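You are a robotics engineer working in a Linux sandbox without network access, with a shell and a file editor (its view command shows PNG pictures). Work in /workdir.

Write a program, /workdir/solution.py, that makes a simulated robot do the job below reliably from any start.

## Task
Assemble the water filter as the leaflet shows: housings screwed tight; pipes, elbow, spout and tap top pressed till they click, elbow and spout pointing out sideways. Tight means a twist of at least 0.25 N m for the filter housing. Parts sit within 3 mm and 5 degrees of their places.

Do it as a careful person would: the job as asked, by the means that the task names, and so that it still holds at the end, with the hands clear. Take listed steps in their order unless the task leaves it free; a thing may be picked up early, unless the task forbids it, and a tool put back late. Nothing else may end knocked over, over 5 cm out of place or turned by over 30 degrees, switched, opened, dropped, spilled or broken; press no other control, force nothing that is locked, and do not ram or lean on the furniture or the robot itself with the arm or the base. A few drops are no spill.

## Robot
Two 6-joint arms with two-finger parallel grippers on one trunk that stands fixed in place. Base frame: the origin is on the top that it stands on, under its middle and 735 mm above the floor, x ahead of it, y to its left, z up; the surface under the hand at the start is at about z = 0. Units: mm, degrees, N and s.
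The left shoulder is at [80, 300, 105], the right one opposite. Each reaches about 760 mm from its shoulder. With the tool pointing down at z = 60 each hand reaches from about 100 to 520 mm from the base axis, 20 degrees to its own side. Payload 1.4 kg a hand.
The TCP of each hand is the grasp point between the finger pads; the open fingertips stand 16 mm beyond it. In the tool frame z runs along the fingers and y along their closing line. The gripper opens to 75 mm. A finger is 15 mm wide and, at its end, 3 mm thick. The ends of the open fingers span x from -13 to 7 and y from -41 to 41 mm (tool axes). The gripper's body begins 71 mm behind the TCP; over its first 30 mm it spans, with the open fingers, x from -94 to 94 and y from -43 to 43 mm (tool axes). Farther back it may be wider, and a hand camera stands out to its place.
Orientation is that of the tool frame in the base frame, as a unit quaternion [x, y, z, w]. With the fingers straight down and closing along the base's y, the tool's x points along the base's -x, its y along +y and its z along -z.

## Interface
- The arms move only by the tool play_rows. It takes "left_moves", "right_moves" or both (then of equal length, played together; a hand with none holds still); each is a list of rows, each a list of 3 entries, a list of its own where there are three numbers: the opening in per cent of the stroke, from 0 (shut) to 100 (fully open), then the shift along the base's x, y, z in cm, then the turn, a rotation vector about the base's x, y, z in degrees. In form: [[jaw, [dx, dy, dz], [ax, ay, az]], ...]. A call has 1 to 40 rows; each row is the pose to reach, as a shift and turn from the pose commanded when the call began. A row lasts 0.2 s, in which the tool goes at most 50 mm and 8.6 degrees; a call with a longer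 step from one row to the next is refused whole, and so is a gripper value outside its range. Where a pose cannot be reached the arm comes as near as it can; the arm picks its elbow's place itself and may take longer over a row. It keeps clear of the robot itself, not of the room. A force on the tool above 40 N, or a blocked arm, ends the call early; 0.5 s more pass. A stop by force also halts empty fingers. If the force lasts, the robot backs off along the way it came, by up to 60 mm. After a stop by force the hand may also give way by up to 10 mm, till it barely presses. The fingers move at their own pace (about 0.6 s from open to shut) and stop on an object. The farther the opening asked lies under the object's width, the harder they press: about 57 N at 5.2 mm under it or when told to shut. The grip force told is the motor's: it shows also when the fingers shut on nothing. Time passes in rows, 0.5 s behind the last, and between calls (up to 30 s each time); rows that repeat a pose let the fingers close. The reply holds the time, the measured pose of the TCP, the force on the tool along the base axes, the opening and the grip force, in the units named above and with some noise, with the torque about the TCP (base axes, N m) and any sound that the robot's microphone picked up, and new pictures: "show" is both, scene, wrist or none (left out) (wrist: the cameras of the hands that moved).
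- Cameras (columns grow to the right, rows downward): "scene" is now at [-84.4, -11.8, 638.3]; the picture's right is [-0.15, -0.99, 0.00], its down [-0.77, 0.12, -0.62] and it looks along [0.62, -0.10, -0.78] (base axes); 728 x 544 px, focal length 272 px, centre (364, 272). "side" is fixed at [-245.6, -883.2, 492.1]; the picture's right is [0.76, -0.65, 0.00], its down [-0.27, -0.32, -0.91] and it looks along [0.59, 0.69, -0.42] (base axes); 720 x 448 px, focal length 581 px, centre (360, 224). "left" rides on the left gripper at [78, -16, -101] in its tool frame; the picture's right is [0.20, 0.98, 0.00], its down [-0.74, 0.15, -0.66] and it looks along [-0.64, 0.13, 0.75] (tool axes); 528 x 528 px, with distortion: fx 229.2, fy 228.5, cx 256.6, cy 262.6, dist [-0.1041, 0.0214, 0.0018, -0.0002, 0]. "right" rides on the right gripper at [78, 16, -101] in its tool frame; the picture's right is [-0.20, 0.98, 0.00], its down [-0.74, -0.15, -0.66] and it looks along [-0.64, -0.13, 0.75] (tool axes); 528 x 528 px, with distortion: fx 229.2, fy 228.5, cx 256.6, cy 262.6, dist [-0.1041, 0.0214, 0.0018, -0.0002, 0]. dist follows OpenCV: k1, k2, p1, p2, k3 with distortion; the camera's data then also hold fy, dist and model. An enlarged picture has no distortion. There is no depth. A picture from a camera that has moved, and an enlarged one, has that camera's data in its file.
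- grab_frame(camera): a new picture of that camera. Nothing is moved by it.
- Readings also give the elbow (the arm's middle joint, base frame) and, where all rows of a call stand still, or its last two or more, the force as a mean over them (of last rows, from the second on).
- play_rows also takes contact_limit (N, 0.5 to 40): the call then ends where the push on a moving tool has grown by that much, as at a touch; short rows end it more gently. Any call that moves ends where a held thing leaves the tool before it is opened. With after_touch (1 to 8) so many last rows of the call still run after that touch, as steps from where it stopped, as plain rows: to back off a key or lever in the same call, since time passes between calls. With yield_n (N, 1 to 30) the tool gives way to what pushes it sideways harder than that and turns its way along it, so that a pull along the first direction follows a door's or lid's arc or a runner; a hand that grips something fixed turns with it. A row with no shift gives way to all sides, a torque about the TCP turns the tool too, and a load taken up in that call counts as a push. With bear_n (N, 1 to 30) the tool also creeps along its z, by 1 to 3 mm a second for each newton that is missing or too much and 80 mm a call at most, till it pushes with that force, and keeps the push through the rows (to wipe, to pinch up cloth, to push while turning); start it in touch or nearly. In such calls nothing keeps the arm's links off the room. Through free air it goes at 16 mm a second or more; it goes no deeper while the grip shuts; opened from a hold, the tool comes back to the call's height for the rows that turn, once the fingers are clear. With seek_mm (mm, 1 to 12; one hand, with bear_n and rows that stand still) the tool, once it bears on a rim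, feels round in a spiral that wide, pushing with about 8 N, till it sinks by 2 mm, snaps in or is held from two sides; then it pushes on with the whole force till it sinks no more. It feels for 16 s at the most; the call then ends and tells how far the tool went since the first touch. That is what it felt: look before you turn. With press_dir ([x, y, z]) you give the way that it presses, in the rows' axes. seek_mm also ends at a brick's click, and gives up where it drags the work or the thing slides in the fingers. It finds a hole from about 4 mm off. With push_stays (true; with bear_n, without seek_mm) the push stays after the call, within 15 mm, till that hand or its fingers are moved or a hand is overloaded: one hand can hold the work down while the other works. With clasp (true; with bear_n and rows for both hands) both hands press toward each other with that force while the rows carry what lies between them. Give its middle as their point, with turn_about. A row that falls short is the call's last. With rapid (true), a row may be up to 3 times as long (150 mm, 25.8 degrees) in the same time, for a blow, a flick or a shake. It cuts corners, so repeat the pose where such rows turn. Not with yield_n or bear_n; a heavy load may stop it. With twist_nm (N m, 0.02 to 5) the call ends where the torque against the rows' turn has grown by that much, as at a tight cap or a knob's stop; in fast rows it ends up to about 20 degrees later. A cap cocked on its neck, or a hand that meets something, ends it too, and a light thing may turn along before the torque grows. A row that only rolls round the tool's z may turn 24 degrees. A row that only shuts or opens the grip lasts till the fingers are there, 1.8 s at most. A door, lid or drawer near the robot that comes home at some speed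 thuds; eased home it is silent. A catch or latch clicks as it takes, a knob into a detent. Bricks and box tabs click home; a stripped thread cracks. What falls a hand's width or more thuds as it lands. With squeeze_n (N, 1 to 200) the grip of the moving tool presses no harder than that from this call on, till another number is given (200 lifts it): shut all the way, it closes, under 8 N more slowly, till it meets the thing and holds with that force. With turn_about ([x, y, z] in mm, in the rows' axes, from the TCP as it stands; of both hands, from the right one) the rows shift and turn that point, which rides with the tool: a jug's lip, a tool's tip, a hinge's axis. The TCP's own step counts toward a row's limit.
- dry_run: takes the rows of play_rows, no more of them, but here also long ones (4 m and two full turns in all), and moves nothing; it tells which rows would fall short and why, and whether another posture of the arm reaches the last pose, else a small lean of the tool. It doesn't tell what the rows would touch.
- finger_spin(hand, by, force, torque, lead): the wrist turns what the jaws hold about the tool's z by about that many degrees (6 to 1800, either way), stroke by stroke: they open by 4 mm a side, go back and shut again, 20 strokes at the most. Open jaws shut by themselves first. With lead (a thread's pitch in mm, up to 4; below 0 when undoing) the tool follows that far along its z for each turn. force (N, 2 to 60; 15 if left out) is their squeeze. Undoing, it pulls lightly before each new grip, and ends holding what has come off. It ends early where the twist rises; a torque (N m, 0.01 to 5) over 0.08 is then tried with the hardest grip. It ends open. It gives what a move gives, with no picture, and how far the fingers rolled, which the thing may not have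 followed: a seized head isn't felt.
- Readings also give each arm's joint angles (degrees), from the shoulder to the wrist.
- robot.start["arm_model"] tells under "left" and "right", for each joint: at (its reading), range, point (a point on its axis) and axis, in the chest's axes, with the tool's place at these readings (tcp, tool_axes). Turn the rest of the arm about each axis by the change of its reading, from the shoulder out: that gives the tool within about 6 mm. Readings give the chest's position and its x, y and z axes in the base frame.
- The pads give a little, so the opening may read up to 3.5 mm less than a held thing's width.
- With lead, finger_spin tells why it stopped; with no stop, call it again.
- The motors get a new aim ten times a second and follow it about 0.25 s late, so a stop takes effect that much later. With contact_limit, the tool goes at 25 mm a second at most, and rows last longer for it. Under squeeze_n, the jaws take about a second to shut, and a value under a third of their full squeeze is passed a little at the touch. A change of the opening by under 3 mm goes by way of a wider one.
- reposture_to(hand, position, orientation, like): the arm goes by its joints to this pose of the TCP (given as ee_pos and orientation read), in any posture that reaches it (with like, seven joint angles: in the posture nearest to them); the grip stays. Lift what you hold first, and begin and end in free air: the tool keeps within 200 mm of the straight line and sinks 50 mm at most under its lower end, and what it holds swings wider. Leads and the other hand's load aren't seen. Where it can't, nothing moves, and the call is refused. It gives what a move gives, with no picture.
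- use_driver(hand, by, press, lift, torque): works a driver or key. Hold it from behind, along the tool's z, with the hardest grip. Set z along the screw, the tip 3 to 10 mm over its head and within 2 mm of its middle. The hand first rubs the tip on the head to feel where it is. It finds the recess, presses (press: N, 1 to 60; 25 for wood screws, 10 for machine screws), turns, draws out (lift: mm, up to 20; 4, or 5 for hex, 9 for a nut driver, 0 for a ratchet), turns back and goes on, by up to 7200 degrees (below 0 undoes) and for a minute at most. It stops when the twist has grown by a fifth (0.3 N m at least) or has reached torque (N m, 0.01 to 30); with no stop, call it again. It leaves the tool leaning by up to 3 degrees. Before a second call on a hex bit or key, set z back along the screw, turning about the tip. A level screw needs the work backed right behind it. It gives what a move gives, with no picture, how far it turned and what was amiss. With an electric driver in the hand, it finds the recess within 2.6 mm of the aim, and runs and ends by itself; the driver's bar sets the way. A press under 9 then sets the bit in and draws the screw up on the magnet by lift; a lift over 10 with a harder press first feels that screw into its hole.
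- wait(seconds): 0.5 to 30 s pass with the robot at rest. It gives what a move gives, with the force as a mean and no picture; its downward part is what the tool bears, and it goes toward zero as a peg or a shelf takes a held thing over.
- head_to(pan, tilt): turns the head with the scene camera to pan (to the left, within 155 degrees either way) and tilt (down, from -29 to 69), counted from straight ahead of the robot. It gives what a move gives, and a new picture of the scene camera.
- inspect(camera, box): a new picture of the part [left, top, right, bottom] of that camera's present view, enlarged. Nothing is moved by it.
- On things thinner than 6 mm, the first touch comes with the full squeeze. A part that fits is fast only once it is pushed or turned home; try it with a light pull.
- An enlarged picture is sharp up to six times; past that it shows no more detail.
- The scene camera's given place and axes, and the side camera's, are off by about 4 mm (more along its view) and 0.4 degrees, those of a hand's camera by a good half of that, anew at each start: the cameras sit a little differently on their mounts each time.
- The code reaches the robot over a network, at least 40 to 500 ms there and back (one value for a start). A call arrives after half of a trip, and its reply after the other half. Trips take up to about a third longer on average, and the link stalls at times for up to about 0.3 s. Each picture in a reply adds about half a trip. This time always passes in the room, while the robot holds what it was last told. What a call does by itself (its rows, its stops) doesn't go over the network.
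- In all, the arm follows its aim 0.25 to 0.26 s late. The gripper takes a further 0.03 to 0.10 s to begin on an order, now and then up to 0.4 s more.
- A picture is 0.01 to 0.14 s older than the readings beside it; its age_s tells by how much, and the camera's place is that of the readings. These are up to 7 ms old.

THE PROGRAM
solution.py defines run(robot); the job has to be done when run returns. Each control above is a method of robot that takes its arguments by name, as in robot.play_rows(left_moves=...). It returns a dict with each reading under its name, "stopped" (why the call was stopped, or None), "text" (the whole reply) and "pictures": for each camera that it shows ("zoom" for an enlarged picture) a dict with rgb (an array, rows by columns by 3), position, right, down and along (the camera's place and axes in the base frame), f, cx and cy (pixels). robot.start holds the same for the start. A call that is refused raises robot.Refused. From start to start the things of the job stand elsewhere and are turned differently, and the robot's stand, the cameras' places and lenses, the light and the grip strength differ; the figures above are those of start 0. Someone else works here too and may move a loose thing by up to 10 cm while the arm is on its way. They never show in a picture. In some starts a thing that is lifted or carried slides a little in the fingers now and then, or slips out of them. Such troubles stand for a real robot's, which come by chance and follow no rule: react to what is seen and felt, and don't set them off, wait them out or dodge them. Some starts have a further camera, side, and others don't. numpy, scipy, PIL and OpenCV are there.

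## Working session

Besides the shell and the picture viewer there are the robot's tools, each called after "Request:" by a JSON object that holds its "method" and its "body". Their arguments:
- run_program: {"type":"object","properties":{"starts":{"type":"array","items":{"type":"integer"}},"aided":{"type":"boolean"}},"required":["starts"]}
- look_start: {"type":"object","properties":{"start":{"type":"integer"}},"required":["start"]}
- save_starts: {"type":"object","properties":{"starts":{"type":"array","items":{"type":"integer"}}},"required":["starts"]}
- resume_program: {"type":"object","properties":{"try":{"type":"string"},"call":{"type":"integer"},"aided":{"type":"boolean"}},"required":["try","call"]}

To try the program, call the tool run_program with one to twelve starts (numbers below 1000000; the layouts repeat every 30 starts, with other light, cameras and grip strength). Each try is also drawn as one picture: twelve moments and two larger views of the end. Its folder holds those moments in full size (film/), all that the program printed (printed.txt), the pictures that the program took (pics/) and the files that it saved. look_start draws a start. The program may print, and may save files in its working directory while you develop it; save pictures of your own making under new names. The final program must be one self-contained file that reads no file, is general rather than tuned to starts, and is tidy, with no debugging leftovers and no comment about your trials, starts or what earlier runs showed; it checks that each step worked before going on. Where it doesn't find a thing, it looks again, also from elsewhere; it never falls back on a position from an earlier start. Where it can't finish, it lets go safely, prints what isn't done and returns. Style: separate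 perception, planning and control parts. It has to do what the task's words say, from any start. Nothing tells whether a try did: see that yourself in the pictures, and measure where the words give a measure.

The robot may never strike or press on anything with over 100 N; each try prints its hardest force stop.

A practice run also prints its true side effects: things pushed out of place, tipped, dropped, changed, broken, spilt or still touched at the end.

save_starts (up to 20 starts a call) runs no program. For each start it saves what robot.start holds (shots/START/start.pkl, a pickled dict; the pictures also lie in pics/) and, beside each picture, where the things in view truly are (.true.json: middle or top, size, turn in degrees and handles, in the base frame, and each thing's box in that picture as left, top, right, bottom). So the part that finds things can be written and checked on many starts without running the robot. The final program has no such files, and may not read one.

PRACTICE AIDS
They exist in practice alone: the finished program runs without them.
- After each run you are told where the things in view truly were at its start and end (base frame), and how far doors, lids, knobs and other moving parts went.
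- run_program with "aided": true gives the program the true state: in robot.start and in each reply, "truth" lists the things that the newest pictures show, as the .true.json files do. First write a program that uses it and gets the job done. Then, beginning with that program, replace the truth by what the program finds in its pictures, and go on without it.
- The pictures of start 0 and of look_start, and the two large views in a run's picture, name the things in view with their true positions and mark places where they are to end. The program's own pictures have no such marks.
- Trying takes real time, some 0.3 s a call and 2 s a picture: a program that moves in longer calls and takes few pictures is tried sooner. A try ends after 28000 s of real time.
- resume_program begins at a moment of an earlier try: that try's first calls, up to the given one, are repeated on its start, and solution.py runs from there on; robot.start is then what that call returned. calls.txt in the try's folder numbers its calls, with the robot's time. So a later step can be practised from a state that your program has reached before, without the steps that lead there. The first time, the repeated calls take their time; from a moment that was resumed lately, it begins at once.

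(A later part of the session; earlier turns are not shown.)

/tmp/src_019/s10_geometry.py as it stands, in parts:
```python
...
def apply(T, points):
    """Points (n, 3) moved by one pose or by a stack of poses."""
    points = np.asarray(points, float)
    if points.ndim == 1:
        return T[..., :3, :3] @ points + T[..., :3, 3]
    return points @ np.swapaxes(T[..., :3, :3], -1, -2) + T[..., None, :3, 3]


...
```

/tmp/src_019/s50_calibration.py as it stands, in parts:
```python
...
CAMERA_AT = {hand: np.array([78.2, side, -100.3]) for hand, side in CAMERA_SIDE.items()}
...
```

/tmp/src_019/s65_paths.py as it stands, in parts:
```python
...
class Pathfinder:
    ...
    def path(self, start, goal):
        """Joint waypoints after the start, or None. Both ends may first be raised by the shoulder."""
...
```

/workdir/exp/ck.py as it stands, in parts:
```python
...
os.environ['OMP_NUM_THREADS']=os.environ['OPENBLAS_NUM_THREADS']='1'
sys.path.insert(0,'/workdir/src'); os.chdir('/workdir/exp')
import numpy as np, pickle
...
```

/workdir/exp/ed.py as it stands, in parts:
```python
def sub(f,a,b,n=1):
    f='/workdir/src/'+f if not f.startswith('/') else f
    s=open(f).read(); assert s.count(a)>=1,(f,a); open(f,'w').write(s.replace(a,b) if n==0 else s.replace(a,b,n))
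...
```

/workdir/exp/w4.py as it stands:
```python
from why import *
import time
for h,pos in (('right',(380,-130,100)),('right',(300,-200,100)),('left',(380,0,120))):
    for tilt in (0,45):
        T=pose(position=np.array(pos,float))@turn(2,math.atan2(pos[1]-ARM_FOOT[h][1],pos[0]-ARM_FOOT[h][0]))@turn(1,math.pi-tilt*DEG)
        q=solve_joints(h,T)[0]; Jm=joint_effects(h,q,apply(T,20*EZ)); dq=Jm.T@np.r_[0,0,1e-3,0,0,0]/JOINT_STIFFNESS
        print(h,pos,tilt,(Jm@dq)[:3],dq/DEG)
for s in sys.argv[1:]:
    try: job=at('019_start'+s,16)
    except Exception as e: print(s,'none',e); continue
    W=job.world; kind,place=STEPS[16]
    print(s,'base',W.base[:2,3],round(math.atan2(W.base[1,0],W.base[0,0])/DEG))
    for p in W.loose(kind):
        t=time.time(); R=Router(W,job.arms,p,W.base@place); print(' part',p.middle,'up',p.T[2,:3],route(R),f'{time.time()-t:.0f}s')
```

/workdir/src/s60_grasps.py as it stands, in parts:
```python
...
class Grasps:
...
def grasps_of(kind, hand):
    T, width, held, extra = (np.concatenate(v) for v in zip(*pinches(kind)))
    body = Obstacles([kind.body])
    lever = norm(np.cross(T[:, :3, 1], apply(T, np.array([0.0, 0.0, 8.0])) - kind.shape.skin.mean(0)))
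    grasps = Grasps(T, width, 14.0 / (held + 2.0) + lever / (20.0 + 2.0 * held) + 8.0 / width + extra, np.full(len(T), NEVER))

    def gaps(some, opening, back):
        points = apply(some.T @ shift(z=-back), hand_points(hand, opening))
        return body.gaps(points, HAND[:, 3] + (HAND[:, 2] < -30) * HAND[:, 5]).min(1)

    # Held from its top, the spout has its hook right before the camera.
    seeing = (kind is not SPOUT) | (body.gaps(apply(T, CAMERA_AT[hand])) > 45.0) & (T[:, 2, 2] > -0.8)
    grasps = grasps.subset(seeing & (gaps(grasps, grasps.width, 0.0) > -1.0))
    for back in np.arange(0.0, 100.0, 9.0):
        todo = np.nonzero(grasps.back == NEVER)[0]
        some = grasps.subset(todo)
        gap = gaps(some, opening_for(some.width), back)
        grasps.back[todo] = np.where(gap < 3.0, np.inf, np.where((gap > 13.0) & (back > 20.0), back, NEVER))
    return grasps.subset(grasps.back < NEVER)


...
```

```bash
cd /workdir; python3 - <<'E'
import sys
sys.path.insert(0,'/workdir/exp')
from ed import *
sub('s60_grasps.py',"body.gaps(apply(T, CAMERA_AT[hand])) > 45.0","body.gaps(apply(T, CAMERA_AT[hand]), far=60.0) > 45.0")
E
python3 build.py dev exp/t2.py; cd exp; time python3 w4.py 1 10 11 12 16 17 18 19 | tail -n +7 | cut -c1-220 | head -60
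```

```text
3530 lines
1 base [356.7  98.7] -90
 part [430.9 413.9  21.8] up [ 0.   1.  -0.1] 41.9
  left w9 gc2.1 z[-0. -1.  0.]: tilt3 c0.2 at[519. 442.  26.] up[ 0.   1.  -0.1] > tilt3 c0.3 at[453. 306.  26.] up[ 0.   1.  -0.1]
  left w9 gc2.1 z[ 0.  -0.9 -0.5]: tilt33 c0.8 at[453. 306.  26.] up[ 0.   1.  -0.1] > tilt60 c2.5 at[386. -36.  46.] up[0. 0. 1.]S
  right w9 gc2.2 z[ 0.9 -0.  -0.5]: tilt60 c2.2 at[386. -36.  46.] up[0. 0. 1.]S > tilt60 c2.2 at[386. -36.  46.] up[-0.  0.  1.]S
  right w9 gc2.1 z[ 0.   0.9 -0.5]: tilt60 c2.2 at[386. -36.  46.] up[-0.  0.  1.]S > tilt60 c2.2 at[386. -36.  46.] up[-0. -0.  1.]S 2s
10 base [356.4 101.7] -91
 part [509.6 127.4  21.3] up [-0.   1.  -0.1] 38.2
  left w9 gc3.7 z[-0.5 -0.8 -0.3]: tilt35 c2.9 at[448.  59.  27.] up[-0.   1.  -0.1] > tilt74 c4.7 at[385. -34.  45.] up[0. 0. 1.]S
  right w9 gc2.2 z[ 0.9 -0.  -0.5]: tilt60 c2.2 at[385. -34.  45.] up[0. 0. 1.]S > tilt59 c2.2 at[385. -34.  45.] up[-0.  0.  1.]S
  right w9 gc2.1 z[ 0.   0.9 -0.5]: tilt60 c2.2 at[385. -34.  45.] up[-0.  0.  1.]S > tilt59 c2.2 at[385. -34.  45.] up[-0. -0.  1.]S 1s
11 base [351.3   1.1] -90
 part [ 393.1 -316.5   22.9] up [-0.   1.  -0.1] 28.2
  right w9 gc3.7 z[-0.4 -0.8 -0.5]: tilt44 c1.5 at[ 433. -400.   28.] up[-0.   1.  -0.1] > tilt60 c2.2 at[ 382. -134.   45.] up[ 0. -0.  1.]S
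  right w9 gc2.2 z[-0.5  0.8 -0.3]: tilt75 c7.7 at[ 382. -134.   45.] up[ 0. -0.  1.]S > tilt74 c3.9 at[ 382. -134.   45.] up[ 0. -0.  1.]S 0s
12 base [360.3 -90.6] -90
 part [ 389.2 -389.5   21.6] up [-0.2  1.   0. ] 30.6
  right w9 gc3.6 z[-0.4 -0.6 -0.7]: tilt56 c0.8 at[ 480. -407.   24.] up[-0.2  1.   0. ] > tilt45 c7.4 at[ 390. -226.   48.] up[0. 0. 1.]S
  right w9 gc2.2 z[-0.5  0.8 -0.3]: tilt75 c5.7 at[ 390. -226.   48.] up[0. 0. 1.]S > tilt75 c3.9 at[ 390. -226.   48.] up[ 0. -0.  1.]S 0s
16 base [349.9  51.4] -90
 part [500.7 126.7  21.2] up [-0.   1.  -0.1] 38.5
  left w24 gc2.7 z[ 0. -1. -0.]: tilt3 c1.2 at[438. 195.  27.] up[-0.   1.  -0.1] > tilt3 c0.0 at[358. 439.  26.] up[ 0.   1.  -0.1]
  left w9 gc3.7 z[ 0.5 -0.8 -0.3]: tilt35 c1.8 at[358. 439.  26.] up[ 0.   1.  -0.1] > tilt74 c6.9 at[380. -84.  47.] up[-0.  0.  1.]S
  right w9 gc2.1 z[ 0.4  0.8 -0.5]: tilt60 c2.0 at[380. -84.  47.] up[-0.  0.  1.]S > tilt59 c4.1 at[380. -84.  47.] up[-0. -0.  1.]S 1s
17 base [ 256.8 -127.2] -179
 part [ 299.3 -252.    20.9] up [-0.   1.  -0.1] 35.0
  right w9 gc2.2 z[ 0. -1. -0.]: tilt3 c0.2 at[ 208. -263.   26.] up[-0.   1.  -0.1] > tilt3 c0.2 at[ 298. -215.   26.] up[ 0.   1.  -0.1]
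  right w24 gc4.4 z[-0.  -0.9 -0.5]: tilt33 c0.0 at[ 298. -215.   26.] up[ 0.   1.  -0.1] > tilt60 c4.9 at[ 122. -160.   42.] up[-0.  0.  1.]S
  left w9 gc2.1 z[ 0.4  0.8 -0.5]: tilt60 c2.4 at[ 122. -160.   42.] up[-0.  0.  1.]S > tilt59 c4.6 at[ 122. -160.   42.] up[-0. -0.  1.]S 1s
18 base [376.9  12.4] -89
 part [225.7  -0.   16.8] up [-0.4  0.9  0. ] 26.8
  right w9 gc2.2 z[ 0.5 -0.8 -0.3]: tilt15 c2.0 at[302. -51.  25.] up[-0.4  0.9  0. ] > tilt75 c7.3 at[ 409. -122.   46.] up[-0. -0.  1.]S
  right w9 gc2.1 z[ 0.4  0.8 -0.5]: tilt60 c2.0 at[ 409. -122.   46.] up[-0. -0.  1.]S > tilt60 c4.1 at[ 409. -122.   46.] up[ 0. -0.  1.]S 1s
19 base [346.1 -45. ] -90
 part [ 484.4 -186.2   20.7] up [ 0.   1.  -0.1] 33.8
  right w9 gc3.7 z[-0.  -0.9 -0.5]: tilt33 c0.5 at[493. -94.  26.] up[ 0.   1.  -0.1] > tilt60 c3.1 at[ 376. -180.   46.] up[ 0. -0.  1.]S
  right w9 gc2.2 z[ 0.8  0.4 -0.5]: tilt60 c2.4 at[ 376. -180.   46.] up[ 0. -0.  1.]S > tilt60 c2.0 at[ 376. -180.   46.] up[0. 0. 1.]S
  right w9 gc2.1 z[ 0.   0.9 -0.5]: tilt60 c2.0 at[ 376. -180.   46.] up[0. 0. 1.]S > tilt60 c2.0 at[ 376. -180.   46.] up[-0.  0.  1.]S 1s
real	0m7.587s
user	0m7.084s
sys	0m0.413s
```

```bash
cd /workdir; cat src/s25_catalogue.py
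```

```text
from s20_shapes import *  #DEV

# ======================================================================================
# CATALOGUE: the parts, the base, the work board and the robot's own body.
# A part's frame has its origin at the bottom and z up, as it stands once it is fitted.
# ======================================================================================


def tipped(*degrees, axis=0):
    return [turn(axis, angle * DEG) for angle in degrees]


class Kind:
    """A sort of part.
    grips: (a, b, half width, closing direction or None for any) lines along which it may be pinched.
    rests: the ways it lies on a flat top. shaky: for each, what it costs to leave it so.
    leans: further ways to look for it.
    entry: how far it slides into its place. hover: the height above its place from which it is lowered.
    drop: how far above its place it may be let go. finish: what makes it fast. pinned: it enters by a pin.
    play: how far it may lie aside in its place. sure: the share of its outline that a clear sighting shows.
    weight: in newtons, where it is enough to bend the arm."""

    def __init__(self, name, solids, colour, grips, rests, entry, drop, leans=(), twin=None, is_round=True,
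                 hover=None, finish=None, body=None, sure=0.55, pinned=False, shaky=None, play=0.8, weight=0.0):
        self.name, self.shape, self.colour, self.grips, self.weight = name, Shape(solids), colour, grips, weight
        self.rests, self.leans, self.is_round, self.finish, self.sure = rests, list(leans), is_round, finish, sure
        self.entry, self.drop, self.hover, self.pinned = entry, drop, hover or entry + 13.0, pinned
        self.leeway, self.shaky, self.play = 0.0 if finish else drop - 3.0, shaky or [0.0] * len(rests), play
        self.twins = np.array([np.eye(4)] + ([] if twin is None else [twin]))
        self.body = Rods.of(body) if body else self.shape.rods
        self.hull = thinned(self.shape.skin, np.clip(self.shape.reach / 5, 4.0, 10.0))
        self.corners = self.shape.skin[ConvexHull(self.shape.skin).vertices]

    def equals(self, steps):
        """Moves that leave the part looking the same."""
        spins = turn(2, np.arange(steps if self.is_round else 1) * 2 * math.pi / steps)
        return (self.twins[:, None] @ spins).reshape(-1, 4, 4)

    def apart(self, A, B):
        """The distance and the angle between two poses of the part."""
        best = []
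        for twin in self.twins:
            C = A @ twin
            angle = angle_between(C[:3, 2], B[:3, 2]) if self.is_round else norm(difference(C, B)[3:])
            best.append((angle, norm(apply(C, self.shape.middle) - apply(B, self.shape.middle))))
        return min(best)[::-1]

    def levelled(self, T):
        """The pose turned about the part's middle to the nearest way of lying on a flat top."""
        up, ups = T[2, :3], (np.array(self.rests)[:, None] @ self.twins)[..., 2, :3].reshape(-1, 3)
        if self.is_round:
            ups = np.c_[np.outer(norm(ups[:, :2]), unit(up[:2] + 1e-9)), ups[:, 2]]
        nearest = ups[(ups @ up).argmax()]
        rotation = exp_rotation(unit(np.cross(nearest, up)) * angle_between(nearest, up))
        return T @ pose(rotation, self.shape.middle - rotation @ self.shape.middle)


def end_for_end(length):
    return shift(z=length) @ turn(0, math.pi)


def cartridge_kind(name, tint):
    return Kind(name, [rod(0, 100, 18.05, tint, bore=6.1)], tint, [(30, 100, 18.0, None)], tipped(0, 90),
                entry=24.1, drop=3.0, twin=end_for_end(100.0), weight=0.55)


def spout_solids():
    arc = [(31.2 - 31.2 * math.cos(t), 0, 141 + 31.2 * math.sin(t)) for t in np.linspace(0, math.pi, 11)]
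    bends = [(0, 0, 53)] + arc + [(62.4, 0, 126)]
    return ([rod(0, 14, 4.7, CHROME, rims=(1, 0)), rod(14, 45.3, 12.1, CHROME), rod(45.3, 53, 12.1, CHROME, 5.2, rims=(0, 0))]
            + [rod(a, b, 4.65, CHROME, rims=(0, b is bends[-1])) for a, b in zip(bends, bends[1:])])


def pipe_solids():
    solids = [rod((-14.5, 0, 26.4), (14.5, 0, 26.4), 6.0, BLUE, rims=(0, 0))]
    for x in (-20, 20):
        solids += [rod((x, 0, 0), (x, 0, 13.2), 3.85, BLUE, rims=(1, 0)), rod((x, 0, 13.2), (x, 0, 34.5), 6.5, NEUTRAL)]
    return solids


RING = Kind("seal ring", [rod(0, 4.6, 29.5, RED, bore=24.7)], RED, [(0, 4.6, 29.5, None)], tipped(0),
            entry=16.9, drop=9.0, leans=tipped(15, 30, 45, 60, 80), twin=end_for_end(4.6), sure=0.65)
SEDIMENT = cartridge_kind("white sediment cartridge", WHITE)
CARBON = cartridge_kind("black carbon cartridge", BLACK)
RESIN = cartridge_kind("orange resin cartridge", ORANGE)
CARTRIDGES = (SEDIMENT, CARBON, RESIN)
GUIDE = Kind("top guide", [rod(0, 9.5, 5.4, NEUTRAL, rims=(1, 0)), rod(9.5, 19.8, 16.0, NEUTRAL),
                           rod(19.8, 23, 16.0, NEUTRAL, 13.0, rims=(0, 1))], NEUTRAL,
             [(9.5, 19.8, 16.0, None)], tipped(0, 41.5, 90, 180), entry=9.5, drop=5.2, pinned=True, play=2.0)
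HOUSING = Kind("housing", [rod(0, 16, 27.6, BLUE, bore=25.4), rod(16, 96.7, 27.2, ANY, rims=(0, 0), clear=True),
                           rod(96.7, 116, 27.4, BLUE), rod(116, 119, 27.4, BLUE, 24.5, rims=(0, 1))], BLUE,
               [(40, 116, 27.4, None)], tipped(0, 90, 180), entry=13.2, drop=10.2, hover=122.0, finish="screw",
               body=[rod(0, 119, 27.6, BLUE)], sure=0.43, weight=0.7)
PIPE = Kind("link pipe", pipe_solids(), BLUE,
            [((-13, 0, 26.4), (13, 0, 26.4), 6.0, None), (13.2, 34.5, 26.5, EX)]
            + [((x - 3.5, 0, 17.25), (x + 3.5, 0, 17.25), 17.25, EZ) for x in (-20, 20)], tipped(0, 90, 180),
            entry=10.2, drop=5.0, leans=tipped(60, 120), twin=turn(2, math.pi), is_round=False, finish="click",
            sure=0.5, pinned=True, shaky=(25.0, 0.0, 2.0))
ELBOW = Kind("elbow", [rod(0, 0.7, 3.2, GREEN, 3.87, rims=(1, 0)), rod(0.7, 13.9, 3.87, GREEN, rims=(SOFT, 0)),
                       rod(13.9, 36.4, 7.37, GREEN, rims=(1, SOFT)), rod(36.4, 38.0, 7.37, GREEN, 6.1, rims=(0, 1)),
                       rod((5, 0, 29), (25.6, 0, 29), 5.37, GREEN, rims=(0, SOFT)),
                       rod((25.6, 0, 29), (26.5, 0, 29), 5.37, GREEN, 4.5, rims=(0, 1))], GREEN,
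             [(13.9, 36.6, 7.4, None), ((9.6, 0, 24.2), (9.6, 0, 33.8), 17.0, EX), (1.0, 11.3, 3.9, EX),
              ((11.3, 0, 29), (25.6, 0, 29), 5.35, EZ), ((-3.6, 0, 19), (3.6, 0, 19), 19.0, EZ)],
             [turn(0, side * 90 * DEG) @ turn(2, side * -4.4 * DEG) for side in (1, -1)] + tipped(180),
             entry=11.2, drop=5.0, leans=tipped(0, 55, -55) + tipped(-90, axis=1), is_round=False, finish="click",
             pinned=True, shaky=(0.0, 0.0, 6.0),
             body=[rod(0, 13.9, 3.9, GREEN), rod(13.9, 37.7, 7.4, GREEN), rod((5, 0, 29), (26.5, 0, 29), 5.35, GREEN)])
TRIM = Kind("trim ring", [rod(0, 11.5, 20.0, CHROME, bore=10.65)], CHROME, [(0, 11.5, 20.0, None)], tipped(0),
            entry=12.8, drop=6.0, leans=tipped(25, 50), twin=end_for_end(11.5), sure=0.52, play=1.5)
SPOUT = Kind("spout", spout_solids(), CHROME, [(22, 45.3, 12.0, None), (55, 96, 4.7, None)], tipped(93, -93),
             entry=14.0, drop=5.0, is_round=False, finish="click", sure=0.42, pinned=True, weight=0.55)
SPOUT_STEM = Shape(spout_solids()[:4])
TAP = Kind("tap top", [rod(0, 20, 16.0, BLUE, bore=4.0, bores=(1, 0)), rod(20, 22, 16.0, BLUE, 14.0, rims=(0, 1))],
           BLUE, [(0, 20, 16.0, None)], tipped(0, 90, 180), entry=13.9, drop=6.0, leans=tipped(25), finish="click")
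POINTERS = (ELBOW, SPOUT)

# The base's frame: origin in the middle of its top, x toward the spout.
NECKS = [(x, 27.0) for x in (-110.0, -25.0, 60.0)]
SOCKETS = [(x, -44.0) for x in (-140.0, -87.5, -47.5, -2.5, 37.5)]
BASE_HEIGHT = 36.7
BASE_BLOCK = Block.box((-165, -70, -BASE_HEIGHT), (165, 70, 0))


def upright(xy, height, radius, bore=0.0, foot=0.0, tint=NEUTRAL, rims=(1, 1)):
    return rod((*xy, foot), (*xy, height), radius, tint, bore=bore, rims=rims, bores=(0, 1))


def base_shape():
    solids = [upright(xy, 16.9, 23.75, 19.4) for xy in NECKS] + [upright(xy, 24.1, 5.42, rims=(0, 1)) for xy in NECKS]
    solids += [upright(xy, 9.6, 8.43, 4.3) for xy in SOCKETS] + [upright((135, 30), 12.8, 9.9, 5.33)]
    solids += [upright((135, -40), 3.5, 11.0), upright((135, -40), 16.4, 3.6, foot=3.5, tint=ANY, rims=(0, 1))]
    lines = [((-158, s * 69.85, -2.9), (158, s * 69.85, -2.9), s * EY, EZ, NEUTRAL) for s in (1, -1)]
    lines += [((s * 164.7, -63, -2.9), (s * 164.7, 63, -2.9), s * EX, EZ, NEUTRAL) for s in (1, -1)]
    return Shape(solids, lines, [Block.box((-162, -67, -BASE_HEIGHT), (162, 67, -3.5))])


def box_rim(low, high, radius):
    """Rods along the twelve edges of a box."""
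    corners = np.array(list(itertools.product(*zip(low, high))), float)
    return Rods.of([rod(a, b, radius, ANY) for a, b in itertools.combinations(corners, 2) if np.sum(a != b) == 1])


BASE = base_shape()
BASE_RIM = box_rim((-163, -68, 2 - BASE_HEIGHT), (163, 68, -2), 5.0)

# The leaflet's steps in their order: the kind of part and its place on the base.
STEPS = ([(RING, shift(*xy)) for xy in NECKS]
         + [(kind, shift(*xy)) for kind, xy in zip(CARTRIDGES, NECKS)]
         + [(GUIDE, shift(*xy, 90.5)) for xy in NECKS]
         + [(HOUSING, shift(*xy, 3.7)) for xy in NECKS]
         + [(PIPE, shift(x, -44.0, -0.6)) for x in (-67.5, 17.5)]
         + [(ELBOW, shift(-140.0, -44.0, -1.6) @ turn(2, math.pi)), (TRIM, shift(135.0, 30.0)),
            (SPOUT, shift(135.0, 30.0, -1.2)), (TAP, shift(135.0, -40.0, 2.5))])

# Where a part can be stood upright and loose, to be taken anew: on the base, and in the holders of the board.
BASE_SOCKETS = {ELBOW: [shift(-140.0, -44.0, 1.0), shift(135.0, 30.0, -1.1)], SPOUT: [shift(135.0, 30.0, -1.2)]}
SMALL_HOLDERS = [(6.2, -214.9), (6.2, -254.9), (6.2, -299.9), (6.2, -339.9), (8.2, -406.8)]
BOARD_SOCKETS = {ELBOW: [shift(*xy) for xy in SMALL_HOLDERS],
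                 PIPE: [shift(6.2, y) @ turn(2, math.pi / 2) for y in (-234.9, -319.9)]}
THREAD_PITCH, THREAD_TURNS = 3.0, 3.0

# The board's frame: origin on its top, x away from the robot. Holders, leaflet and walls are fixed to it.
BOARD_TOP = 12.0
BOARD_BLOCK = Block.box((-133.5, -449, -60), (371, 449, 0))
LEAFLET_BLOCK = Block([(x, y, z) for y in (-19, -443) for x, z in ((177, 0), (330, 264), (371, 264), (371, 0))])
HOLDERS = [[upright((-78.8, y), 12.3, 11.15, 6.1) for y in (225.1, 310.2, 395.2)],
           [upright(xy, 10.6, 9.9, 4.7) for xy in SMALL_HOLDERS], [upright((96.4, -240.0), 31.5, 17.0, 12.6)]]
SOCKET_HOLDERS = Shape(HOLDERS[1] + HOLDERS[2])
RAILS = [rod((x, y - 31, 4.4), (x, y + 31, 4.4), 3.6, NEUTRAL) for x in (-95.5, -63.0) for y in (-225, -310, -395)]
BOARD = Shape(sum(HOLDERS, []), [((-133.3, -440, -1), (-133.3, 440, -1), -EX, EZ, ANY),
                                 ((371.4, 20, -1), (371.4, 440, -1), EX, EZ, ANY),
                                 ((-120, 449.1, -1), (360, 449.1, -1), EY, EZ, ANY),
                                 ((-120, -449.1, -1), (150, -449.1, -1), -EY, EZ, ANY),
                                 ((177.1, -20, 2), (177.1, -441, 2), -EZ, -EX, NEUTRAL)])
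BOARD_RIM = Rods.of([rod((*a, -5), (*b, -5), 6.0, ANY) for a, b in zip(
    ((-133, -449), (-133, 449), (371, 620), (371, -449)), ((-133, 449), (371, 449), (371, -449), (-133, -449)))])
TABLE_HALF_WIDTH = 620.0
BOARD_SOLIDS = ([BOARD_BLOCK, LEAFLET_BLOCK, Rods.of(RAILS)] + [Rods.of(group) for group in HOLDERS]
                + [Block.box((372, -2000, -500), (900, 2000, 1500)),
                   Block.box((-1500, TABLE_HALF_WIDTH + 5, -500), (900, 2000, 1500))])

# What stands still in the robot's frame: the table, the head's pole and the feet of the arms.
TABLE_BLOCK = Block.box((-2000, -2000, -500), (2000, 2000, 0))
ROBOT_SOLIDS = [Rods.of([rod((0, 0, 0), (0, 0, 40), 58, ANY), rod((0, 0, 0), (-90, 0, 700), 34, ANY)])]
for foot in ARM_FOOT.values():
    ROBOT_SOLIDS += [Block.box(foot + (-38, -105, -5), foot + (42, 105, 8)),
                     Rods.of([rod(foot, foot + (0, 0, 70), 46, ANY)])]

# The hand in the tool frame. A finger by its sections: z, the x of its back edge, its thickness.
FINGER_FRONT, FINGER_TIP, FULL_OPENING = 6.5, 16.0, 75.0
FINGER_SECTIONS = np.array([(16, -8, 3), (8, -13, 4.5), (0, -20, 6), (-10, -29, 8), (-23, -40, 12), (-42, -61, 18),
                            (-53, -96, 23), (-68, -96, 23)], float)


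def finger_back(z):
    return np.interp(-z, -FINGER_SECTIONS[:, 0], FINGER_SECTIONS[:, 1])


def hand_spheres():
    """Rows of x, y, z, radius, the finger that the sphere moves with, and the gap to leave round it."""
    rows = []
    for z in (14.4, 10.5, 5.5, -1.5, -10.5, -22.0, -37.0, -56.0):
        r = np.interp(-z, -FINGER_SECTIONS[:, 0], FINGER_SECTIONS[:, 2]) / 2
        back, front = finger_back(z) + r, FINGER_FRONT - r
        rows += [(x, side * r, z, r, side, np.interp(-z, (-10, 20, 56), (0.7, 2.0, 4.0))) for side in (1, -1)
                 for x in np.linspace(back, front, 2 + int((front - back) / max(5.0, 2.2 * r)))]
    rows += [(x, y, -75, 15, 0, 4) for x in (-80, -56, -32, -9) for y in (-29, 0, 29)]
    rows += [(-44, 0, z, 30, 0, 5) for z in (-105, -135, -165)] + [(-80, 0, -97, 17, 0, 5)]
    rows += [(x, 0, -116 + 0.1 * x, 11, 0, 4) for x in (-5, 15, 35, 55)] + [(78, 0, -104, 22, 0, 4)]
    return np.array(rows, float)


HAND = hand_spheres()
FINGERTIPS = HAND[:, 2] > 0.0
HAND_SAMPLE = (np.arange(len(HAND)) % 3 == 0) | (HAND[:, 2] < -90.0)
# The robot refuses to bring the hand's spheres nearer than this to its own body.
SELF_MARGINS = np.interp(-HAND[:, 2], (-15, 0, 22, 56, 75, 110), (2, 15, 21, 14, 27, 5))
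CAMERA_SIDE = {"left": -16.0, "right": 16.0}
# Spheres that cover the arm: the link that they ride on, x, y, z, radius.
ARM = np.array([(1, 0, 0, z, 46) for z in (130, 195, 264)] + [(2, -55, 0, z, 42) for z in (15, 70, 130, 190)]
               + [(2, -60, y, 245, 36) for y in (-18, 18)] + [(3, 0, 0, 40, 36), (3, 0, 0, 74, 36), (3, -55, 0, 74, 34)], float)


def hand_points(hand, opening):
    """The centres of the hand's spheres in the tool frame, for one opening or for several."""
    points = HAND[:, :3] + np.asarray(opening, float)[..., None, None] / 2 * HAND[:, 4:5] * EY
    points[..., 1] += CAMERA_SIDE[hand] * np.clip((HAND[:, 0] + 5) / 83, 0, 1) * (HAND[:, 2] < -100)
    return points


def arm_points(frames):
    return np.stack([apply(frames[int(row[0])], row[1:4]) for row in ARM], -2)


def arm_solid(hand, q):
    """A whole arm as rods; the last one stands for the fingers."""
    f = link_frames(hand, q)
    ends = [((0, 0, 0, 50), (0, 20, 0, 105), 46), ((1, 0, 0, -25), (1, 0, 0, 290), 46), ((2, -55, 0, -20), (2, -60, 0, 270), 42),
            ((3, 0, 0, 0), (3, -15, 0, 100), 46), ((6, -44, 0, -166), (6, -44, 0, -55), 62),
            ((6, -10, 0, -112), (6, 96, 0, -104), 34), ((6, -12, 0, -60), (6, -4, 0, 16), 52)]
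    return Rods.of([rod(apply(f[a[0]], a[1:]), apply(f[b[0]], b[1:]), radius, ANY) for a, b, radius in ends])


@functools.lru_cache(maxsize=64)
def finger_screens(opening):
    """The two fingers as solids that hide things from the hand's camera, a little larger than they are."""
    front = [(x, y, z + 2.0 * (z > 15)) for z, back, thick in FINGER_SECTIONS[:6]
             for x in (back - 2.0, FINGER_FRONT + 1.5) for y in (-0.8, thick + 2.0)]
    rear = [(x, y, z) for x in (-98, FINGER_FRONT + 1.5) for y in (-1, 25) for z in (-48, -70)]
    return [Block((np.array(corners) + (0, opening / 2, 0)) * (1, side, 1)) for side in (1, -1) for corners in (front, rear)]
```

```bash
cd /workdir/exp; time python3 plan6.py 16 0 40 | tail -5 | cut -c1-250
```

```text
16 spout bad 0 of 40 legs [ 0 14 17  9] slack 0 25s
real	0m25.196s
user	0m24.718s
sys	0m0.469s
```

```bash
cd /workdir; cat src/s80_eyes.py
```

```text
from s70_arm import *  #DEV

# ======================================================================================
# PERCEPTION AT WORK: takes the pictures and keeps the world and the calibration up to date.
# ======================================================================================

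# How far a part may lie from where it is thought to be in the fingers: along and about the tool's axes.
KNOWN_GRIP = ((0.6, 0.3, 0.6), (0.7, 1.5, 0.7))
FRESH_GRIP = ((2.0, 1.5, 2.0), (2.5, 4.0, 2.5))
SLIPPED_GRIP = ((5.0, 1.5, 5.0), (5.0, 8.0, 5.0))


def nudged_onto_edges(view, shape, T, screens, span):
    """A pose shifted across the line of sight, by up to span millimetres, to where its outline fits best."""
    middle = apply(T, shape.middle)
    while view.pixel_size(middle) < span / 22:
        view = view.halved()
    size = view.pixel_size(middle)
    steps = np.arange(-int(span / size) - 1, int(span / size) + 2)
    shifts = np.array(list(itertools.product(steps, steps)))
    scores = Outline(view, shape, T, screens).search(shifts, view.edge_maps(2)) - 0.05 * (norm(shifts) * size / span) ** 2
    turning = view.T[:3, :3] @ np.cross(EZ, np.r_[shifts[scores.argmax()] / view.f, 0.0])
    return small_moves(np.r_[0, 0, 0, turning / DEG], view.eye) @ T


def slipped_poses(view, kind, frame, grip):
    """The likeliest poses of a part that has swung or slid between the pads."""
    view = view.halved()
    maps, shifts = view.edge_maps(2), np.array(list(itertools.product((-3, 0, 3), range(-6, 7, 3))))
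    swings = itertools.product(range(-96, 97, 12), (-9, 0, 9), (-9, 0, 9), (0,) if kind.is_round else (-25, 0, 25))
    slides = itertools.product([0], range(-30, 31, 6), range(-18, 37, 6), [0])
    tried = []
    for swing, x, z, spin in sorted({*swings, *slides}):
        T = frame @ shift(x, 0.0, z + 8.0) @ turn(1, swing * DEG) @ shift(z=-8.0) @ grip @ turn(2, spin * DEG)
        outline = Outline(view, kind.shape, T, (), 7.0)
        tried.append((outline.search(shifts, maps).max() * min(1.0, outline.share / 0.4), T))
    tried.sort(key=lambda entry: -entry[0])
    return [nudged_onto_edges(view, kind.shape, T, (), 5.0) for _, T in tried[:4]]


class Eyes:
    def __init__(self, robot, arms, calibration):
        self.robot, self.arms, self.calibration = robot, arms, calibration
        self.world, self.white, self.head, self.correction = None, np.ones(3), None, np.eye(4)
        self.lenses = {hand: View(robot.start["pictures"][hand]) for hand in HANDS}
        self.lens_mounts = {hand: inverse(pose_from_reading(robot.start, hand)) @ self.lenses[hand].told for hand in HANDS}

    def arm_screens(self, hands=HANDS):
        return [arm_solid(hand, self.arms[hand].q) for hand in hands]

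    def finger_screens(self, arm):
        tool = arm.tool
        return [finger.moved(tool) for finger in finger_screens(round(arm.width))]

    def close_screens(self, arm):
        """An arm as it truly stands, with its fingers in detail."""
        kinematics = arm.kinematics()
        return [arm_solid(arm.hand, arm.q + kinematics.offsets).subset(slice(-1)).moved(kinematics.footing)] + self.finger_screens(arm)

    def scene_view(self, picture):
        view = View(picture, self.white)
        view.T, view.screens = self.correction @ view.told, self.arm_screens()
        return view

    def scene_zoom(self, corners):
        pixels = self.head.project(corners)
        low, high = pixels.min(0).clip(0, self.head.size - 40), pixels.max(0).clip(40, self.head.size)
        return self.scene_view(self.robot.inspect(camera="scene", box=[int(v) for v in (*low, *high)])["pictures"]["zoom"])

    def scene_tiles(self, board):
        """Enlarged views that cover the table."""
        tile = np.array(list(itertools.product((-150, 150), (-185, 185), (0, 50))))
        return [self.scene_zoom(tile + (board[0, 3] + x, board[1, 3] + y, 0)) for y in (470, 157, -157, -470) for x in (-125, 130)]

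    def first_survey(self, tilt):
        """Turns the head to the board for good, and measures the board; returns views of the table."""
        board = rough_board(View(self.robot.head_to(pan=0.0, tilt=tilt)["pictures"]["scene"]))
        picture = self.robot.head_to(pan=math.degrees(math.atan2(board[1, 3], 640.0)), tilt=tilt)["pictures"]["scene"]
        self.white = white_balance(View(picture), board)
        self.head = self.scene_view(picture)
        tiles = self.scene_tiles(board)
        board, self.correction = measure_board(tiles, board)
        for view in tiles + [self.head]:
            view.T = self.correction @ view.told
        self.world = World(board)
        return tiles

    def survey(self, tiles=None, on_base=False):
        """Looks the whole table over: finds the base, drops the parts that have gone, adds those that are missing."""
        world = self.world
        if tiles is None:
            self.head = self.scene_view(self.robot.grab_frame(camera="scene")["pictures"]["scene"])
            tiles = self.scene_tiles(world.board)
        if world.base is None or quality([Outline(v, BASE, world.base, world.screens(base=False)) for v in tiles], 3.0)[0] < 0.4:
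            base = find_base(self.head, tiles, world)
            if base is None:
                raise Trouble("the base is not to be seen")
            world.set_base(base)
            self.calibration.loosen_base(2.0, 0.4)
        for part in world.loose():
            views = best_views(tiles, part.middle, part.kind.shape.reach, 1)
            screens = world.screens([part])
            if views and part.doubt != UNCLEAR and Outline(views[0], part.kind.shape, part.T, screens).share > 0.5:
                T = nudged_onto_edges(views[0], part.kind.shape, part.T, screens, 4.0)
                if quality([Outline(views[0], part.kind.shape, T, screens)], 2.0)[0] < FAINT * part.kind.sure:
                    world.parts.remove(part)
        Finder(tiles, world).add_missing()
        if on_base:
            Finder(tiles, world, on_base).add_missing((world.base[:3, 3], 200.0))
        log("   tiles", [show("survey", v, [Outline(v, p.kind.shape, p.T, world.screens([p]), 6) for p in world.standing()]) for v in tiles][0])  #DEV
        log("survey", [f"{p.kind.name[:4]}{p.middle.round().astype(int).tolist()}{getattr(p, 'share', 0):.2f}".replace(" ", "") for p in world.loose()], "missing", [k.name for k in missing_parts(world)])  #DEV

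    def wrist_view(self, arm, point=None, radius=0.0):
        """A picture from the hand: all of it, or enlarged round a point."""
        hand, lens = arm.hand, self.lenses[arm.hand]
        if point is None:
            reply = self.robot.grab_frame(camera=hand)
        else:
            lens.T = arm.camera_frame @ self.lens_mounts[hand]
            half = np.clip(radius / lens.pixel_size(point), 70.0, lens.size.min() / 2 - 1)
            centre = lens.project(point).clip(half, lens.size - half)
            reply = self.robot.inspect(camera=hand, box=[int(v) for v in (*(centre - half), *(centre + half))])
        if hand + "_ee_pos" in reply:
            arm.note(reply)
        view = View(reply["pictures"][hand if point is None else "zoom"], self.white)
        self.calibration.move_on(hand, arm.q)
        self.place(view, arm)
        return view

    def place(self, view, arm):
        self.calibration.place_view(view, arm.hand, arm.posture)
        view.screens = self.finger_screens(arm) + self.arm_screens([other(arm.hand)])

    def sight(self, arm, view, shape, T, screens, own_spread=None, start=None, least=0.35, size_error=0.0):
        """Fits a thing that is expected at T, and learns from it. Returns its pose, or None if it does not fit."""
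        centred = pose(position=shape.middle)
        expected = T @ centred
        slopes, firmness = self.calibration.expect(arm.hand, arm.posture, expected[:3, 3], own_spread)
        doubt = math.sqrt(np.linalg.eigvalsh(np.linalg.inv(firmness)[:3, :3]).max())
        if start is None:
            start = nudged_onto_edges(view, shape, T, screens, np.clip(3.0 * doubt, 5.0, 45.0))
        outlines_at = lambda M: [Outline(view, shape, M @ inverse(centred), screens)]
        widths = (8.0, 5.0, 3.0, 2.0, 1.3, 1.0) if doubt > 4.0 else (4.0, 2.5, 1.5, 1.0)
        seen, gained = fit_pose(start @ centred, outlines_at, expected, firmness, widths,
                                depth_blur(view, expected[:3, 3], size_error))
        share, surprise = quality(outlines_at(seen))[0], difference(seen, expected)
        log("   sight", share, "chi", round(surprise @ firmness @ surprise), surprise[:3], surprise[3:] / DEG, show(f"sight {share:.2f}", view, outlines_at(seen)))  #DEV
        if share < least or surprise @ firmness @ surprise > 60.0:
            return None
        before = view.T
        base_step = self.calibration.learn(slopes, firmness, surprise, gained)
        self.world.set_base(nudged(self.world.base @ pose(position=BASE.middle), base_step) @ pose(position=-BASE.middle))
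        self.place(view, arm)
        return view.T @ inverse(before) @ seen @ inverse(centred)

    def sight_base(self, arm, view, more_screens=()):
        """Returns whether the base is seen, be it some way off where it was, as far as it is in view at all."""
        screens = self.world.screens(base=False) + list(more_screens)
        if Outline(view, BASE, self.world.base, screens).lengths().sum() < 60.0:
            return True
        if self.sight(arm, view, BASE, self.world.base, screens) is not None:
            return True
        covariance = self.calibration.covariance.copy()
        self.calibration.loosen_base((10.0, 10.0, 1.0), (0.5, 0.5, 3.0))
        if self.sight(arm, view, BASE, self.world.base, screens, least=0.5) is not None:
            return True
        self.calibration.covariance = covariance
        return False

    def sight_fixture(self, arm, view, on_base, more_screens=()):
        """Returns whether the base is seen, or else the holders on the board."""
        if on_base:
            return self.sight_base(arm, view, more_screens)
        world = self.world
        screens = world.fixture_screens(on_base) + list(more_screens)
        seen = self.sight(arm, view, SOCKET_HOLDERS, world.board, screens, spread((2.5, 2.5, 1.0), (0.3, 0.3, 0.4)))
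        world.holders = world.holders if seen is None else seen
        return seen is not None

    def sight_part(self, arm, part):
        """Looks at a loose part from close by. Returns how clearly it shows (1 and more is clear, 0 not at all),
        and its pose as the hand sees it; None if too much of it is hidden."""
        kind, world, socket = part.kind, self.world, self.world.socket_under(part)
        view = self.wrist_view(arm, part.middle, 1.15 * kind.shape.reach + (24.0 if socket is None else 55.0))
        on_base, screens = world.over_base(part.middle), world.screens([part])
        if Outline(view, kind.shape, part.T, screens).share < 0.4:
            log("   hidden", show("hidden", view, [Outline(view, kind.shape, part.T, screens)]))  #DEV
            return None
        if socket is not None:
            local = inverse(world.fixture(on_base)) @ socket
            self.sight_fixture(arm, view, on_base)
            socket = world.fixture(on_base) @ local
        small = coarsened(view, 0.42)
        resting = Resting(small, kind, world, [part])
        if socket is None:
            T, share, evidence = resting.fit(nudged_onto_edges(small, kind.shape, part.T, screens, 12.0), 8.0, ((5.0, 3.0), (2.0, 1.0)))
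        else:
            T, share, evidence = resting.socketed(socket, np.array([-15, 0, 15]))
        fits = Finder([small], world, on_base).candidates(kind, 2, (apply(part.T, search_shape(kind).middle), 22.0), [part])
        log("   look", "prior", share, evidence, [f[1:] for f in fits])  #DEV
        fits += [(T, share, evidence + 0.15 * abs(evidence) + 2.0)] * bool(share > FAINT * kind.sure)
        if not fits:
            log("   not there", resting.shows_colour(part.T), show("not there", view, [Outline(view, kind.shape, part.T, screens)]))  #DEV
            return 0.1 * resting.shows_colour(part.T), part.T
        T, share, _ = fit = max(fits, key=lambda fit: fit[2])
        if world.socket_under(Part(kind, T)) is None:
            T = self.refined(arm, view, kind, resting.levelled(fit)[0], screens)
        else:  #DEV
            log("   socketed", show(f"socketed {share:.2f}", view, [Outline(view, kind.shape, T, screens)]))  #DEV
        return share / kind.sure, min(T @ kind.equals(SPINS * 3), key=lambda C: norm(difference(C, part.T)[3:]))

    def refined(self, arm, view, kind, T, screens):
        """A resting part's pose from the full picture; the level of the table tells about the arm too."""
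        lowest = apply(T, kind.corners)[apply(T, kind.corners)[:, 2].argmin()]
        sunk = 0.7 if abs(lowest[2] - self.world.floor(lowest)) < 1.0 else 2.5
        tilt = 0.7 if sunk < 1.0 and kind.apart(kind.levelled(T), T)[1] < 1.0 * DEG else 5.0
        seen = self.sight(arm, view, kind.shape, T, screens, spread((8.0, 8.0, sunk), (tilt, tilt, 5.0)), T, FAINT * kind.sure,
                          0.025 if kind.colour == CHROME else 0.008)
        return T if seen is None else seen

    def sight_held(self, arm, view, kind, grip, looseness):
        """Fits the part in the fingers. grip: its pose in the camera's frame as last known.
        Returns the new one (the same while other things hide the part), or None if the part is not there."""
        shape, frame, screens = kind.shape, arm.camera_frame, self.world.screens()
        pivot, T = inverse(grip) @ shift(z=8.0), frame @ grip
        outlines_at = lambda M: [Outline(view, shape, M @ inverse(pivot), screens)]
        if outlines_at(T @ pivot)[0].share < 0.4 * Outline(view, shape, T).share:
            return grip

        def fitted(start, expected, looseness, handicap):
            firmness = information(*looseness, frame[:3, :3])
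            M = fit_pose(start @ pivot, outlines_at, expected @ pivot, firmness, (6.0, 4.0, 2.5, 1.5, 1.0))[0]
            return quality(outlines_at(M), max(1.5, 0.3 / view.pixel_size(M[:3, 3])))[0] - handicap, M @ inverse(pivot)

        fits = [fitted(start, T, looseness, 0.0) for start in (T, nudged_onto_edges(view, shape, T, (), 3.0 * max(looseness[0])))]
        if max(share for share, _ in fits) < 0.85 * kind.sure:
            fits += [fitted(start, T, SLIPPED_GRIP, 0.06) for start in (T, nudged_onto_edges(view, shape, T, (), 8.0))]
        if max(share for share, _ in fits) < 0.75 * kind.sure:
            fits += [fitted(start, start, SLIPPED_GRIP, 0.12) for start in slipped_poses(view, kind, frame, grip)]
        if len(fits) > 2: log("   slipped?", [f[0] for f in fits])  #DEV
        share, seen = max(fits, key=lambda fit: fit[0])
        d = difference(inverse(frame) @ seen @ pivot, grip @ pivot); log("   held", share, d[:3], d[3:] / DEG, show(f"held {share:.2f}", view, [Outline(view, shape, seen, screens)]))  #DEV
        return inverse(frame) @ seen if share > 0.42 * kind.sure else None

    def align(self, view, on_base, point, more_screens):
        """Shifts a view till the base, or else the board's holders, appear round a point where they are thought to be.
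        Returns whether they are seen."""
        shape, T = BASE if on_base else SOCKET_HOLDERS, self.world.fixture(on_base)
        screens, centre = self.world.fixture_screens(on_base) + list(more_screens), pose(position=point)
        outlines_at = lambda M: [Outline(view, shape, M @ inverse(centre) @ T, screens)]
        start = nudged_onto_edges(view, shape, T, screens, 14.0) @ inverse(T) @ centre
        seen = fit_pose(start, outlines_at, centre, information(6.0, 0.5), (5.0, 3.0, 2.0, 1.3, 1.0))[0]
        share, evidence = quality(outlines_at(seen))
        log("   aligned", share, evidence, difference(seen, centre)[:3], difference(seen, centre)[3:] / DEG)  #DEV
        view.T = centre @ inverse(seen) @ view.T
        return share > 0.42 and evidence > 12.0

    def sight_held_twice(self, arm, views, kind, grip):
        """Fits the part in the fingers to the hand's own view and to one from another side.
        Returns its pose in the camera's frame, or None if the second view does not show it."""
        shape, frame, screens = kind.shape, arm.camera_frame, self.world.screens()
        T, pivot = frame @ grip, inverse(grip) @ shift(z=8.0)
        outlines_at = lambda M: [Outline(view, shape, M @ inverse(pivot), screens) for view in views]
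        depth, firmness = unit(T[:3, 3] - views[0].eye), information((3.5, 1.5, 3.5), (3.0, 5.0, 3.0), frame[:3, :3])
        fitted = lambda start: fit_pose(start @ pivot, outlines_at, T @ pivot, firmness, (4.0, 2.5, 1.5, 1.0, 1.0))[0]
        evidence = lambda M: quality(outlines_at(M))[1]
        seen = max((fitted(lifted(T, away * depth)) for away in (0.0, 2.0, -2.0, 4.5, -4.5)), key=evidence)
        if quality(outlines_at(seen)[1:])[0] < 0.8 * kind.sure:
            starts = [lifted(T, away * depth) for away in (7.5, -7.5, 11.0, -11.0)]
            seen = max([seen] + [fitted(start) for start in starts + [nudged_onto_edges(views[1], shape, T, screens, 12.0)]],
                       key=evidence)
        own, second = (quality([outline])[0] for outline in outlines_at(seen))
        N = seen @ inverse(pivot); d = difference(N, T); log("   TWICE", kind.name[:5], own, second, "along", d[:3] @ depth, self.world.base[:3, :3].T @ d[:3], self.world.base[:3, :3].T @ d[3:] / DEG, show(f"second {second:.2f}", views[1], [outlines_at(seen)[1], Outline(views[1], BASE, self.world.base, self.world.screens(base=False), 9)]))  #DEV
        return inverse(frame) @ seen @ inverse(pivot) if min(own, second) > 0.62 * kind.sure else None

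    def sight_near(self, view, part, shift_mm, turn_deg, start=None, screens=()):
        """Fits a part close to where it is thought to be. Returns the share of its outline seen, and its pose."""
        shape, screens = part.kind.shape, self.world.screens([part]) + list(screens)
        centred = pose(position=shape.middle)
        outlines_at = lambda M: [Outline(view, shape, M @ inverse(centred), screens)]
        M = fit_pose((part.T if start is None else start) @ centred, outlines_at, part.T @ centred,
                     information(shift_mm, turn_deg), (5.0, 3.0, 2.0, 1.3, 1.0))[0]
        return quality(outlines_at(M))[0], M @ inverse(centred)

    def turned_by(self, view, part):
        """By what angle a part that is fast in its socket points beside where it should; None if it is not seen."""
        share, T = max((self.sight_near(view, part, (0.5, 0.5, 0.8), (0.7, 0.7, 20.0), part.T @ turn(2, angle * DEG))
                        for angle in (0.0, -6.0, 6.0, -15.0, 15.0, -28.0, 28.0)), key=lambda fit: fit[0])
        outline = Outline(view, part.kind.shape, T, self.world.screens([part]))
        log("  TURNED", part.kind.name, share, outline.share, difference(T, part.T)[2], difference(T, part.T)[5] / DEG, show("turned", view, [outline]))  #DEV
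        return difference(T, part.T)[5] if share > 0.8 * part.kind.sure and outline.share > 0.6 else None

    def sits_well(self, arm, part):
        """Whether a part that has been let go is seen in its place, and the pose in which it is seen best, if any."""
        kind = part.kind
        view = self.wrist_view(arm, part.middle, max(kind.shape.reach + 15.0, 75.0))
        self.sight_base(arm, view)
        home_share, home = self.sight_near(view, part, (kind.play, kind.play, 0.6), (0.6, 0.6, 1.5))
        share, seen = max((self.sight_near(view, part, 4.0, 4.0, lifted(part.T, rise * EZ)) for rise in (0.0, 4.0, 9.0, kind.entry)),
                          key=lambda fit: fit[0])
        zs, zT = self.sight_near(view, part, (0.3, 0.3, 4.0), (0.3, 0.3, 3.0), seen)  #DEV
        off = lambda T: np.r_[self.world.base[:3, :3].T @ (apply(T, kind.shape.middle) - part.middle), kind.apart(T, part.T)[1] / DEG]  #DEV
        log("  SITS", kind.name[:5], home_share, off(home), "free", share, off(seen), "z", zs, off(zT)[2:], show("home", view, [Outline(view, kind.shape, home, self.world.screens([part]))]))  #DEV
        distance, angle = kind.apart(home, part.T)
        well = home_share > max(0.6 * kind.sure, share - 0.08) and distance < 1.7 + 1.4 * kind.play and angle < 4.0 * DEG
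        return well, seen if share > FAINT * kind.sure else None
```

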